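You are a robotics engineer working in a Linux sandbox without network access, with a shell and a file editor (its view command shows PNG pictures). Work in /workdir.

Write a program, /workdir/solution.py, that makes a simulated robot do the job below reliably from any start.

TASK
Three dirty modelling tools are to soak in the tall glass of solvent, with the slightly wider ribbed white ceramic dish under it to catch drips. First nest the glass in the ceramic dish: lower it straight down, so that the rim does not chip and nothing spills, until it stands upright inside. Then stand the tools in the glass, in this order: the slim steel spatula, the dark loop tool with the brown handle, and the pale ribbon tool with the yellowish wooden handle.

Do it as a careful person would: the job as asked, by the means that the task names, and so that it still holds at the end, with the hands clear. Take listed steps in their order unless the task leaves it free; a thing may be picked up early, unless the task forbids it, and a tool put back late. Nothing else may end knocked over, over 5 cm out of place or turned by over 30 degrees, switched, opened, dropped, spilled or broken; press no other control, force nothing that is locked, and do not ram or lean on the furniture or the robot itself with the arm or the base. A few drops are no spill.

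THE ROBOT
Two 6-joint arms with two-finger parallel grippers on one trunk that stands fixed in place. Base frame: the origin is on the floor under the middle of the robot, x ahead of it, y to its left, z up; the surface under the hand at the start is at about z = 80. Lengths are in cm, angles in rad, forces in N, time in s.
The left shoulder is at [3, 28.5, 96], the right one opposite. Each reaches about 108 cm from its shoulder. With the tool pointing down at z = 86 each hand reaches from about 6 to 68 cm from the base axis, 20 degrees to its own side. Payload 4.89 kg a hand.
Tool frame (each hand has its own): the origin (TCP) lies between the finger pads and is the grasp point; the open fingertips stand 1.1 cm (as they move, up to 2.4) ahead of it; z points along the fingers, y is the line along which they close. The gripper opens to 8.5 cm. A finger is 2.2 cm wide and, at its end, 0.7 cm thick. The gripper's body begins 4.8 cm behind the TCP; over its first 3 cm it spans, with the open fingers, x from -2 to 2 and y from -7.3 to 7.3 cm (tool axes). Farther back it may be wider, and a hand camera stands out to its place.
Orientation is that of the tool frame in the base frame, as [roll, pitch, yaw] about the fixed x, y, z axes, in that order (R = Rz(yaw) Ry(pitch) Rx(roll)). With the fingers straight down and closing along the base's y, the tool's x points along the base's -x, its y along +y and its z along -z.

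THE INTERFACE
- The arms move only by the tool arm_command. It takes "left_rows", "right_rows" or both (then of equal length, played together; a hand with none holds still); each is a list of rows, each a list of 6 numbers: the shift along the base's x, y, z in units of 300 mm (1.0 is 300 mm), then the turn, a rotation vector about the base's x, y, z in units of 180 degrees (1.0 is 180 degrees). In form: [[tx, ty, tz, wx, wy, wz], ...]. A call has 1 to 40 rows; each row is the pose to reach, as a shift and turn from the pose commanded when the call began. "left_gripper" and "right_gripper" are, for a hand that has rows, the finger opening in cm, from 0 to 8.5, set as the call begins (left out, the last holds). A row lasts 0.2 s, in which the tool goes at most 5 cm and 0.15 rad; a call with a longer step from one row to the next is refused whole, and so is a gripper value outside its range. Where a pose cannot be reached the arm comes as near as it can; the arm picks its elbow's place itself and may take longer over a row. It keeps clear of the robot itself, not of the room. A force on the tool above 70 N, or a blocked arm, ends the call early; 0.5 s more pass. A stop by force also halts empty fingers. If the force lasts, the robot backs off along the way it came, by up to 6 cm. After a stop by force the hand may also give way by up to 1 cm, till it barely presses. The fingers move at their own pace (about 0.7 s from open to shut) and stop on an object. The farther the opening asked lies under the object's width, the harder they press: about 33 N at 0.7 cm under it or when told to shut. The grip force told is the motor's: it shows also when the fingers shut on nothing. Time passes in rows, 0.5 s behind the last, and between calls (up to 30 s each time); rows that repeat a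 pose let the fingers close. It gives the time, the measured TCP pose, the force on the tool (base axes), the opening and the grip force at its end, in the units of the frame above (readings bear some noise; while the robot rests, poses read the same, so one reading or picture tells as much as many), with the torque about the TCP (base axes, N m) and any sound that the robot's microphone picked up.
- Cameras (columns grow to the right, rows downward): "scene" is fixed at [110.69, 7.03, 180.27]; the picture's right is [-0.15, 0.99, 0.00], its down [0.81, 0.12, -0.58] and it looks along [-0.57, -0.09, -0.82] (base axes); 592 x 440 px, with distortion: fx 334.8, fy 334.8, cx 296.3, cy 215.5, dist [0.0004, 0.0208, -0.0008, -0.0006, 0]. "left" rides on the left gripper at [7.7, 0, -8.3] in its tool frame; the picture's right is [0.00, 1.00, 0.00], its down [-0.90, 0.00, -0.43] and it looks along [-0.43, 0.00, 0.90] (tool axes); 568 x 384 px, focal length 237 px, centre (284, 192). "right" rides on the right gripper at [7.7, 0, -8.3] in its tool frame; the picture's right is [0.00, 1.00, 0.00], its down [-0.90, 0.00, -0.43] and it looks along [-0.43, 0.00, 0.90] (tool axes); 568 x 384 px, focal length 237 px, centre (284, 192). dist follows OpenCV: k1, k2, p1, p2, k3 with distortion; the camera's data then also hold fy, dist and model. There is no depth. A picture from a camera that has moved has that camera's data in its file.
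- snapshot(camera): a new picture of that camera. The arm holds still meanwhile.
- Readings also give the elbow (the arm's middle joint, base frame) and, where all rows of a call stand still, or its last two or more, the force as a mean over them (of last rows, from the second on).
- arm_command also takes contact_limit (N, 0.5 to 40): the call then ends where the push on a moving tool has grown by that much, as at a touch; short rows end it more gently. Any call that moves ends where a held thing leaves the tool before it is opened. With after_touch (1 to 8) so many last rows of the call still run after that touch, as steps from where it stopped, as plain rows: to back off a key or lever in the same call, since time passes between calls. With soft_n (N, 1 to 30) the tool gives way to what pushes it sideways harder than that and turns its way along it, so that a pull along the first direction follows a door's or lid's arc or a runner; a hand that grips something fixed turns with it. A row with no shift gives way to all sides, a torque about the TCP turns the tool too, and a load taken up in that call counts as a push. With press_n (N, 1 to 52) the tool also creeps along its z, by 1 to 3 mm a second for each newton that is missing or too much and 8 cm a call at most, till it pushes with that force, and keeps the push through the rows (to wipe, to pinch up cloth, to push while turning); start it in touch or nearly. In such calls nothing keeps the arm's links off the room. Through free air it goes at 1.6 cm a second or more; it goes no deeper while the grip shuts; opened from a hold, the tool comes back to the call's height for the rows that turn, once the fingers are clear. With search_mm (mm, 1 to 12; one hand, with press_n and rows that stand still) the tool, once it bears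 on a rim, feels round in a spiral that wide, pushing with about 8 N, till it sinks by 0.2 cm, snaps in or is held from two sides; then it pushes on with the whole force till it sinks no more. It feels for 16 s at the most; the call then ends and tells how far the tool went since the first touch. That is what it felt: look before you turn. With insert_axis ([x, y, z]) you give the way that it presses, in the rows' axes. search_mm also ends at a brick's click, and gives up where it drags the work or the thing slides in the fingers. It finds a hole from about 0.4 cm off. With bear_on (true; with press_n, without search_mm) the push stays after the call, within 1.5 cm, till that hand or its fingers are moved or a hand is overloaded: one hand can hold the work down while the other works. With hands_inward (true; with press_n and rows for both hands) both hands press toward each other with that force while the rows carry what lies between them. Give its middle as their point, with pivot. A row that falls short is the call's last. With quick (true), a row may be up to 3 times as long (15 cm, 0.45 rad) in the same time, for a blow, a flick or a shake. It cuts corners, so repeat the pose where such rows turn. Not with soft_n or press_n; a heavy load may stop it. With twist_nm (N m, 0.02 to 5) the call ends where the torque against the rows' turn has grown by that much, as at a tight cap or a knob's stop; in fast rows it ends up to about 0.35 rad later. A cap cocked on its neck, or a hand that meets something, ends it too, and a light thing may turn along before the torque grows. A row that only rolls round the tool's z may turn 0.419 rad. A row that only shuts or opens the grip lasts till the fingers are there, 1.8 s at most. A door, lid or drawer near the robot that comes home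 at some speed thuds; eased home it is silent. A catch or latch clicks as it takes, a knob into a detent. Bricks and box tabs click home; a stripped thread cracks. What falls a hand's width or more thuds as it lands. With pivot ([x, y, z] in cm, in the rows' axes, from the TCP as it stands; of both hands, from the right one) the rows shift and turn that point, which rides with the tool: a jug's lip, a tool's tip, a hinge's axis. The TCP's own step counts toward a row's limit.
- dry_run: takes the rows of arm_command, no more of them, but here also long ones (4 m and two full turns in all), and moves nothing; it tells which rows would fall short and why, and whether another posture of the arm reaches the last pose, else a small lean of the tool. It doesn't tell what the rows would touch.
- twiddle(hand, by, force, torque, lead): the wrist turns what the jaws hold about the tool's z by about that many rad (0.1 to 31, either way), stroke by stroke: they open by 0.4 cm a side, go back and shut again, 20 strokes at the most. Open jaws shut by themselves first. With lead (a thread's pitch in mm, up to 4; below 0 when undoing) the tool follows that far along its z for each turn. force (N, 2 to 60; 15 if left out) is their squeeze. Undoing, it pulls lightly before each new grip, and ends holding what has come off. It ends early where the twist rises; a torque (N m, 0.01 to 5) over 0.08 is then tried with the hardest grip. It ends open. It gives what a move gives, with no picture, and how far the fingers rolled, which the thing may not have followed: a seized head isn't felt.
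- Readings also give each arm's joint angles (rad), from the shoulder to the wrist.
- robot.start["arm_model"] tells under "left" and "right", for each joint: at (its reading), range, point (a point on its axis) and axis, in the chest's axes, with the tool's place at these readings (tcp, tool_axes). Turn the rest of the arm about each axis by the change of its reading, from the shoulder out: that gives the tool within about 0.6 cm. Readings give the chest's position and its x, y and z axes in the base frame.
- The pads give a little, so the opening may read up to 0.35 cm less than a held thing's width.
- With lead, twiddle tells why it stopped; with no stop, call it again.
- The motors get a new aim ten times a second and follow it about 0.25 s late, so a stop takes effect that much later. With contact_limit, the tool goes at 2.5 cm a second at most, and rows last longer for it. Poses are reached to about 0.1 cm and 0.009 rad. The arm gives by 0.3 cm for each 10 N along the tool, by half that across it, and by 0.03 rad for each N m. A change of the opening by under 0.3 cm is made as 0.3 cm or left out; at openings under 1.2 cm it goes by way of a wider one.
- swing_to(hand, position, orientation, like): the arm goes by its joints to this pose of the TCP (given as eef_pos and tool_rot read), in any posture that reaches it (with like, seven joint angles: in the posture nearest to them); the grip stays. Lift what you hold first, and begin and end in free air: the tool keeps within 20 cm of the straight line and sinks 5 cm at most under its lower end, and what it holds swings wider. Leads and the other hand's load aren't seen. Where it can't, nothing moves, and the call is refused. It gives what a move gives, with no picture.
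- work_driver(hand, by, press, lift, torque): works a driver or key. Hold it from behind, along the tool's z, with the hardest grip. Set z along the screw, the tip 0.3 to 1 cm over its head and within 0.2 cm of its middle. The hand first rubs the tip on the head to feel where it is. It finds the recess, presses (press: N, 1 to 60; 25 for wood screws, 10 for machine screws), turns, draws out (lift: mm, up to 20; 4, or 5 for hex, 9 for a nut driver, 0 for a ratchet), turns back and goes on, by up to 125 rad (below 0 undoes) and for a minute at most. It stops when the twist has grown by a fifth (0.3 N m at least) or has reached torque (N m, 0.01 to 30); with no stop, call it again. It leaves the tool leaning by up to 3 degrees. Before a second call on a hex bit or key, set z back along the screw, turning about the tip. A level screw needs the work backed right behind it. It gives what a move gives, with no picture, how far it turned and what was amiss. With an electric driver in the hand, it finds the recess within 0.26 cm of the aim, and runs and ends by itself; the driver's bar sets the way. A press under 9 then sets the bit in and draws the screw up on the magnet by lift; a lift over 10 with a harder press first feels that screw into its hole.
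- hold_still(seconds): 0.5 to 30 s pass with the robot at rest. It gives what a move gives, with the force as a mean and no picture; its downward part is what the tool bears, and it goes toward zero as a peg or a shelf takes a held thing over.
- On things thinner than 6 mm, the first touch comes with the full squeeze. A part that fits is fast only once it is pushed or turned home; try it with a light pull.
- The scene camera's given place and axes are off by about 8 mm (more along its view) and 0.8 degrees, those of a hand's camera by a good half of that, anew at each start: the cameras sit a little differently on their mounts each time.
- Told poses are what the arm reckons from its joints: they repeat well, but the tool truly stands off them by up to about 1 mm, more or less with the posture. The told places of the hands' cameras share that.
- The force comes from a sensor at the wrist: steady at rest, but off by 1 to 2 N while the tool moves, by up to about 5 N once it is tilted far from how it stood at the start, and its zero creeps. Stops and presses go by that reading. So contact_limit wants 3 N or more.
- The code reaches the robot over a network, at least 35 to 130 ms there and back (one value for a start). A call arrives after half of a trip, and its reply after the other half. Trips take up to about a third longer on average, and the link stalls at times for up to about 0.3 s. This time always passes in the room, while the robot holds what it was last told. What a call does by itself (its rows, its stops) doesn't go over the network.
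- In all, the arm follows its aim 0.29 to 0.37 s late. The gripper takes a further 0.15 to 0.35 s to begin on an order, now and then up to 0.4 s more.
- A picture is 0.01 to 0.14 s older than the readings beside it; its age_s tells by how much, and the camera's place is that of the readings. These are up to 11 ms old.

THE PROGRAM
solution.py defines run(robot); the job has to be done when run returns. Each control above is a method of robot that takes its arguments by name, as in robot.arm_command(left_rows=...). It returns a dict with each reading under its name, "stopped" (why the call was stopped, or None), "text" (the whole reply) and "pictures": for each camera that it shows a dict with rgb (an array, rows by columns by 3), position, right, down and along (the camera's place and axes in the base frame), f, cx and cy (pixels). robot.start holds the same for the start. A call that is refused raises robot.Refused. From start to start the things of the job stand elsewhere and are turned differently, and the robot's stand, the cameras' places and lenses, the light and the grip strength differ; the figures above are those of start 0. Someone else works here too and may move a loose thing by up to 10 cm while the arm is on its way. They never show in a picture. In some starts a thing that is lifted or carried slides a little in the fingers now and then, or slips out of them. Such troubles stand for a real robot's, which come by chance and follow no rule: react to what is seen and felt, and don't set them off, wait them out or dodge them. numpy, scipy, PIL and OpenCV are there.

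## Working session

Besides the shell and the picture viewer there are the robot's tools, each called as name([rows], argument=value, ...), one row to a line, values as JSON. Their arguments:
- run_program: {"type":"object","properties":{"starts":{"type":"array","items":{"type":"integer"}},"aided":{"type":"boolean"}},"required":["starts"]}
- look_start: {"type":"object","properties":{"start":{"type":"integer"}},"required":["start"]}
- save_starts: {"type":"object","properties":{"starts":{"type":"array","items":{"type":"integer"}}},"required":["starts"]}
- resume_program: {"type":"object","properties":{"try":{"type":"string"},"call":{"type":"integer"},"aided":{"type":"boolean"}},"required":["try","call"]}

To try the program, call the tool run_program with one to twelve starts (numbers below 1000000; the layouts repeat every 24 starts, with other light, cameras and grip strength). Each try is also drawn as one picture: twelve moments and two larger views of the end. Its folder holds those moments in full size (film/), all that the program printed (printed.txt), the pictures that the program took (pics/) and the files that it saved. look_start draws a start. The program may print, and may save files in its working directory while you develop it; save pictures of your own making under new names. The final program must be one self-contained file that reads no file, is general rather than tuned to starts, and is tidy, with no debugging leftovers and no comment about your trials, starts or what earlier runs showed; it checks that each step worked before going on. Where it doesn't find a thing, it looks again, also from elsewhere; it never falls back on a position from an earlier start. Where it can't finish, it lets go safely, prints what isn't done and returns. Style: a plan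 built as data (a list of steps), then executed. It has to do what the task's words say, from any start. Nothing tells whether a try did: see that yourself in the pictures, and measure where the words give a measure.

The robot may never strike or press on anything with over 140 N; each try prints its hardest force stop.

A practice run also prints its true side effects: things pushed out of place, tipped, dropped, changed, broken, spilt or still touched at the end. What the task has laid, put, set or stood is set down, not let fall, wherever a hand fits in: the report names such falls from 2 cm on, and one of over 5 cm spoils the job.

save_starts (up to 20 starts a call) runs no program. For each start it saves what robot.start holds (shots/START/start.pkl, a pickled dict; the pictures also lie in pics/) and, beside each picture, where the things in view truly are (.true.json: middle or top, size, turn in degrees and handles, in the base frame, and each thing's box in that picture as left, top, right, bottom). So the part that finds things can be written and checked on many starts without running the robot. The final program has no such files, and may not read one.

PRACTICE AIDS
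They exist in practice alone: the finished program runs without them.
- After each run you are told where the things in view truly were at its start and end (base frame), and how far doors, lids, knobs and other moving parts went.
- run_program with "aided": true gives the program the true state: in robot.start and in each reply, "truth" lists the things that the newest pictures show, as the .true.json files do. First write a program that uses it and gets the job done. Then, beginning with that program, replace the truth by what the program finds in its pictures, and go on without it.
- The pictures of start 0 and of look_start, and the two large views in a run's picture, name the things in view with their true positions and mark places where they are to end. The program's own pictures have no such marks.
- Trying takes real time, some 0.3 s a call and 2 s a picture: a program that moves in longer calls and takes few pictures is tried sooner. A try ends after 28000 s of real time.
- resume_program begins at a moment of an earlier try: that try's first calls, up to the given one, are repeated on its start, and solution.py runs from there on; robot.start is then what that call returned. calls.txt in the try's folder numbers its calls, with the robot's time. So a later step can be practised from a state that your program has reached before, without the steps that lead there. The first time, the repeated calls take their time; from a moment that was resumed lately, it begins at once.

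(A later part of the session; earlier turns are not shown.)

View /workdir/v/end0.png

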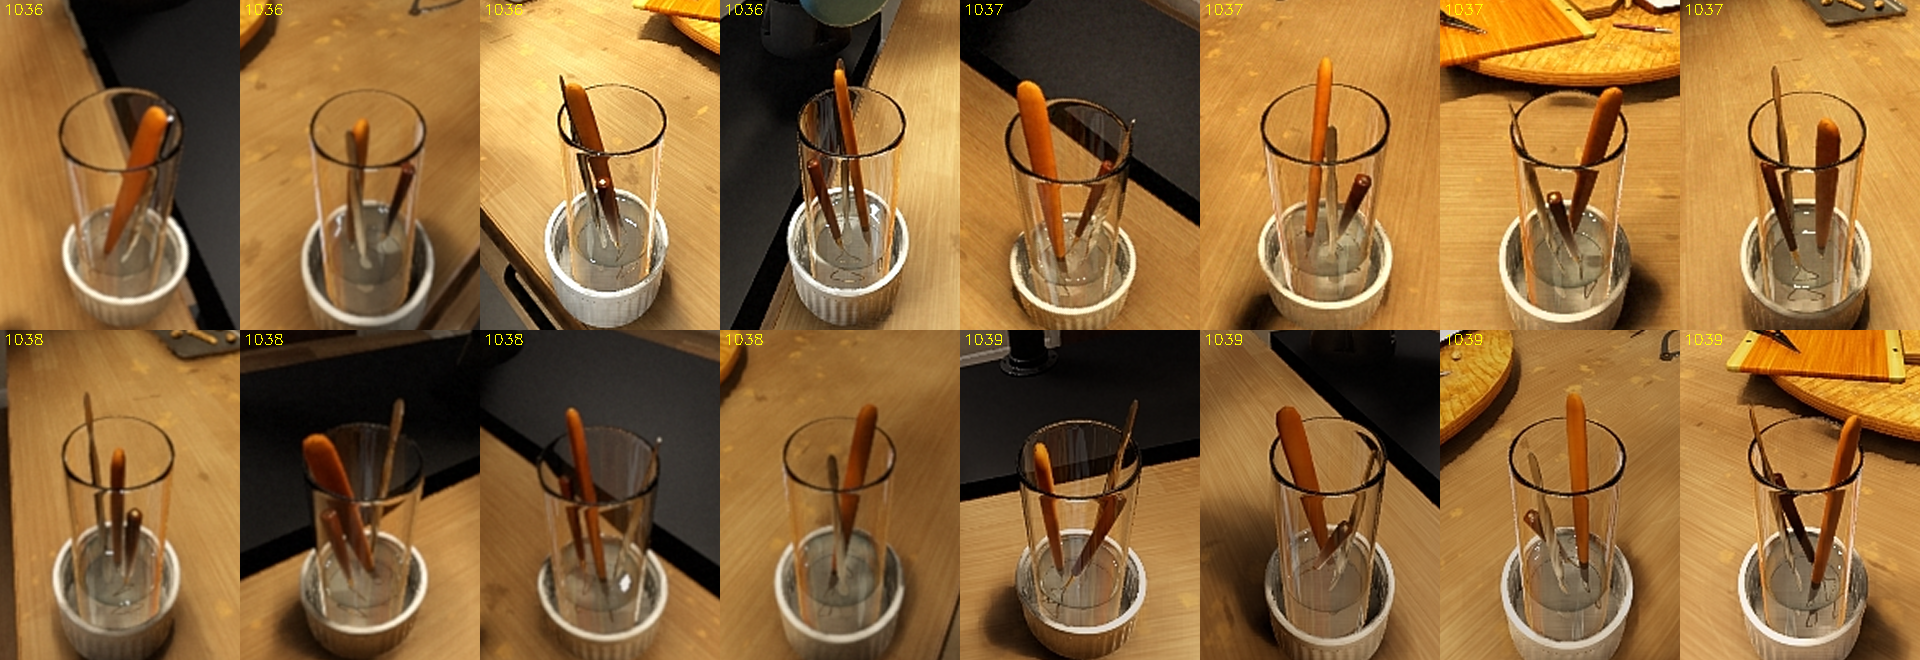

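View /workdir/v/end1.png

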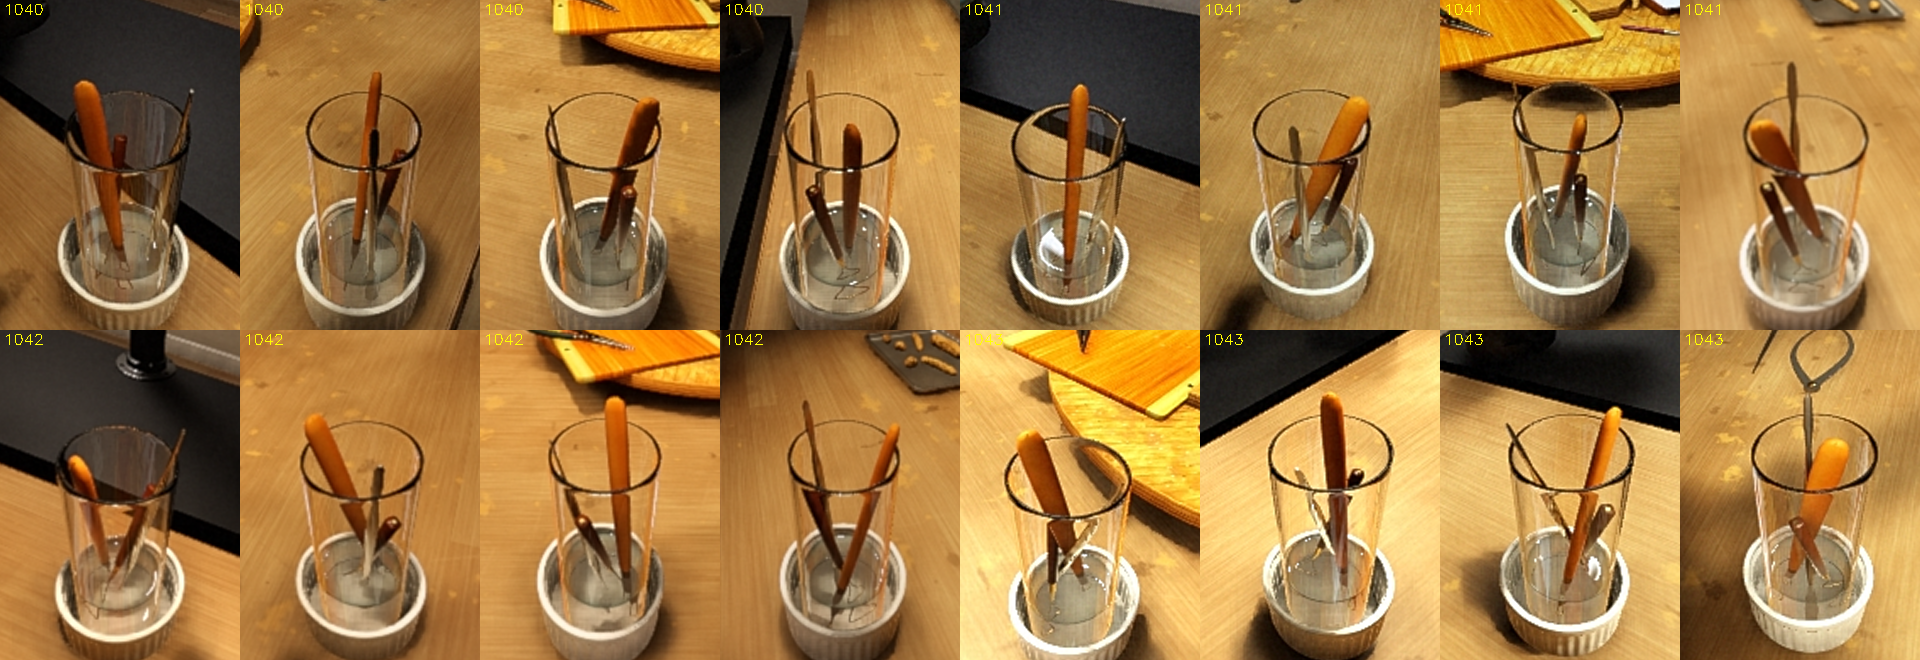

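View /workdir/v/end2.png

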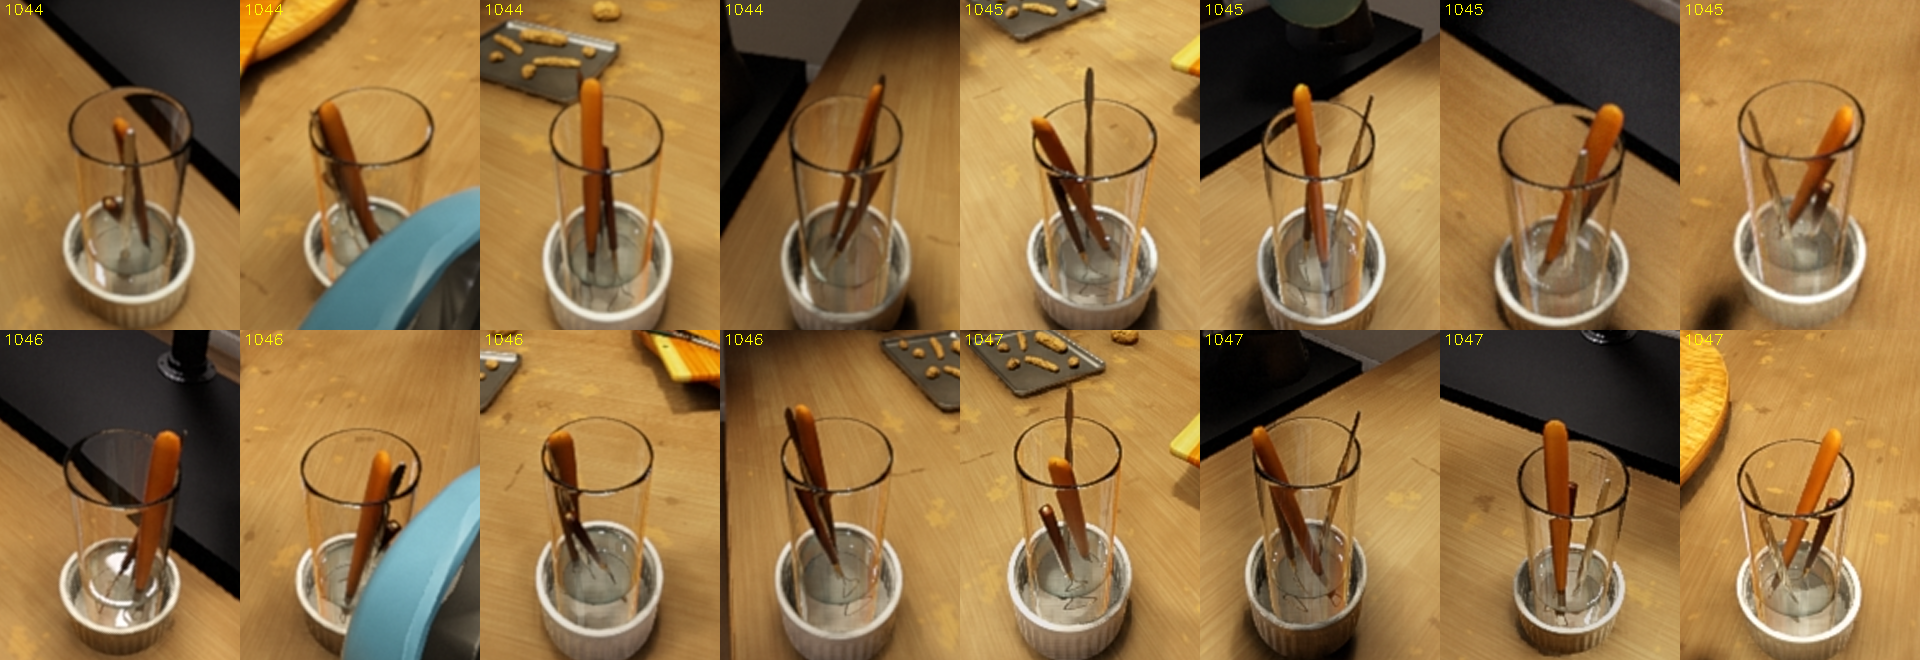

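```bash
cd /workdir && for d in runs/051_start10*; do cmp -s solution.py $d/solution.py && echo -n "same " || echo -n "DIFF "; done; echo
grep -nE "open\(|pickle|truth|\.json|imwrite|\.save|np\.load|TODO|debug|trial|start [0-9]|earlier run|time\.sleep" solution.py; echo "-- imports/prints"; grep -nE "^(import|from) |print\(" solution.py; awk 'length>120' solution.py | wc -l; sed -n 1,20p solution.py
echo "-- sounds and slips in the last batch"; grep -ilE "thud|crack" runs/051_start10*/calls.txt; grep -c "left the tool" runs/051_start10*/printed.txt; grep -c "did not close" runs/051_start10*/printed.txt
```

```text
same same same same same same same same same same same same 
-- imports/prints
5:import contextlib
6:import copy
7:import functools
8:import itertools
9:from dataclasses import dataclass, replace
11:import cv2
12:import numpy as np
13:from scipy import ndimage, optimize
14:from scipy.spatial.transform import Rotation, Slerp
2114:            print(f"Trying to {aim}: {trouble}.")
2124:    print(f"Not done: {'; '.join(undone)}." if undone else "Done: the glass stands in the dish with the tools in it.")
0
"""Nest the tall glass in the ribbed dish, then stand three modelling tools in the glass.

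Lengths are in cm, angles in rad, all in the robot's base frame unless said otherwise.
"""
import contextlib
import copy
import functools
import itertools
from dataclasses import dataclass, replace

import cv2
import numpy as np
from scipy import ndimage, optimize
from scipy.spatial.transform import Rotation, Slerp

HANDS = ("left", "right")
UP = np.array([0.0, 0.0, 1.0])
TABLE_Z = 80.0


-- sounds and slips in the last batch
runs/051_start1036/printed.txt:1
runs/051_start1037/printed.txt:0
runs/051_start1038/printed.txt:0
runs/051_start1039/printed.txt:1
runs/051_start1040/printed.txt:0
runs/051_start1041/printed.txt:0
runs/051_start1042/printed.txt:0
runs/051_start1043/printed.txt:1
runs/051_start1044/printed.txt:1
runs/051_start1045/printed.txt:0
runs/051_start1046/printed.txt:0
runs/051_start1047/printed.txt:0
runs/051_start1036/printed.txt:0
runs/051_start1037/printed.txt:0
runs/051_start1038/printed.txt:0
runs/051_start1039/printed.txt:2
runs/051_start1040/printed.txt:0
runs/051_start1041/printed.txt:0
runs/051_start1042/printed.txt:0
runs/051_start1043/printed.txt:0
runs/051_start1044/printed.txt:3
runs/051_start1045/printed.txt:0
runs/051_start1046/printed.txt:0
runs/051_start1047/printed.txt:0
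```

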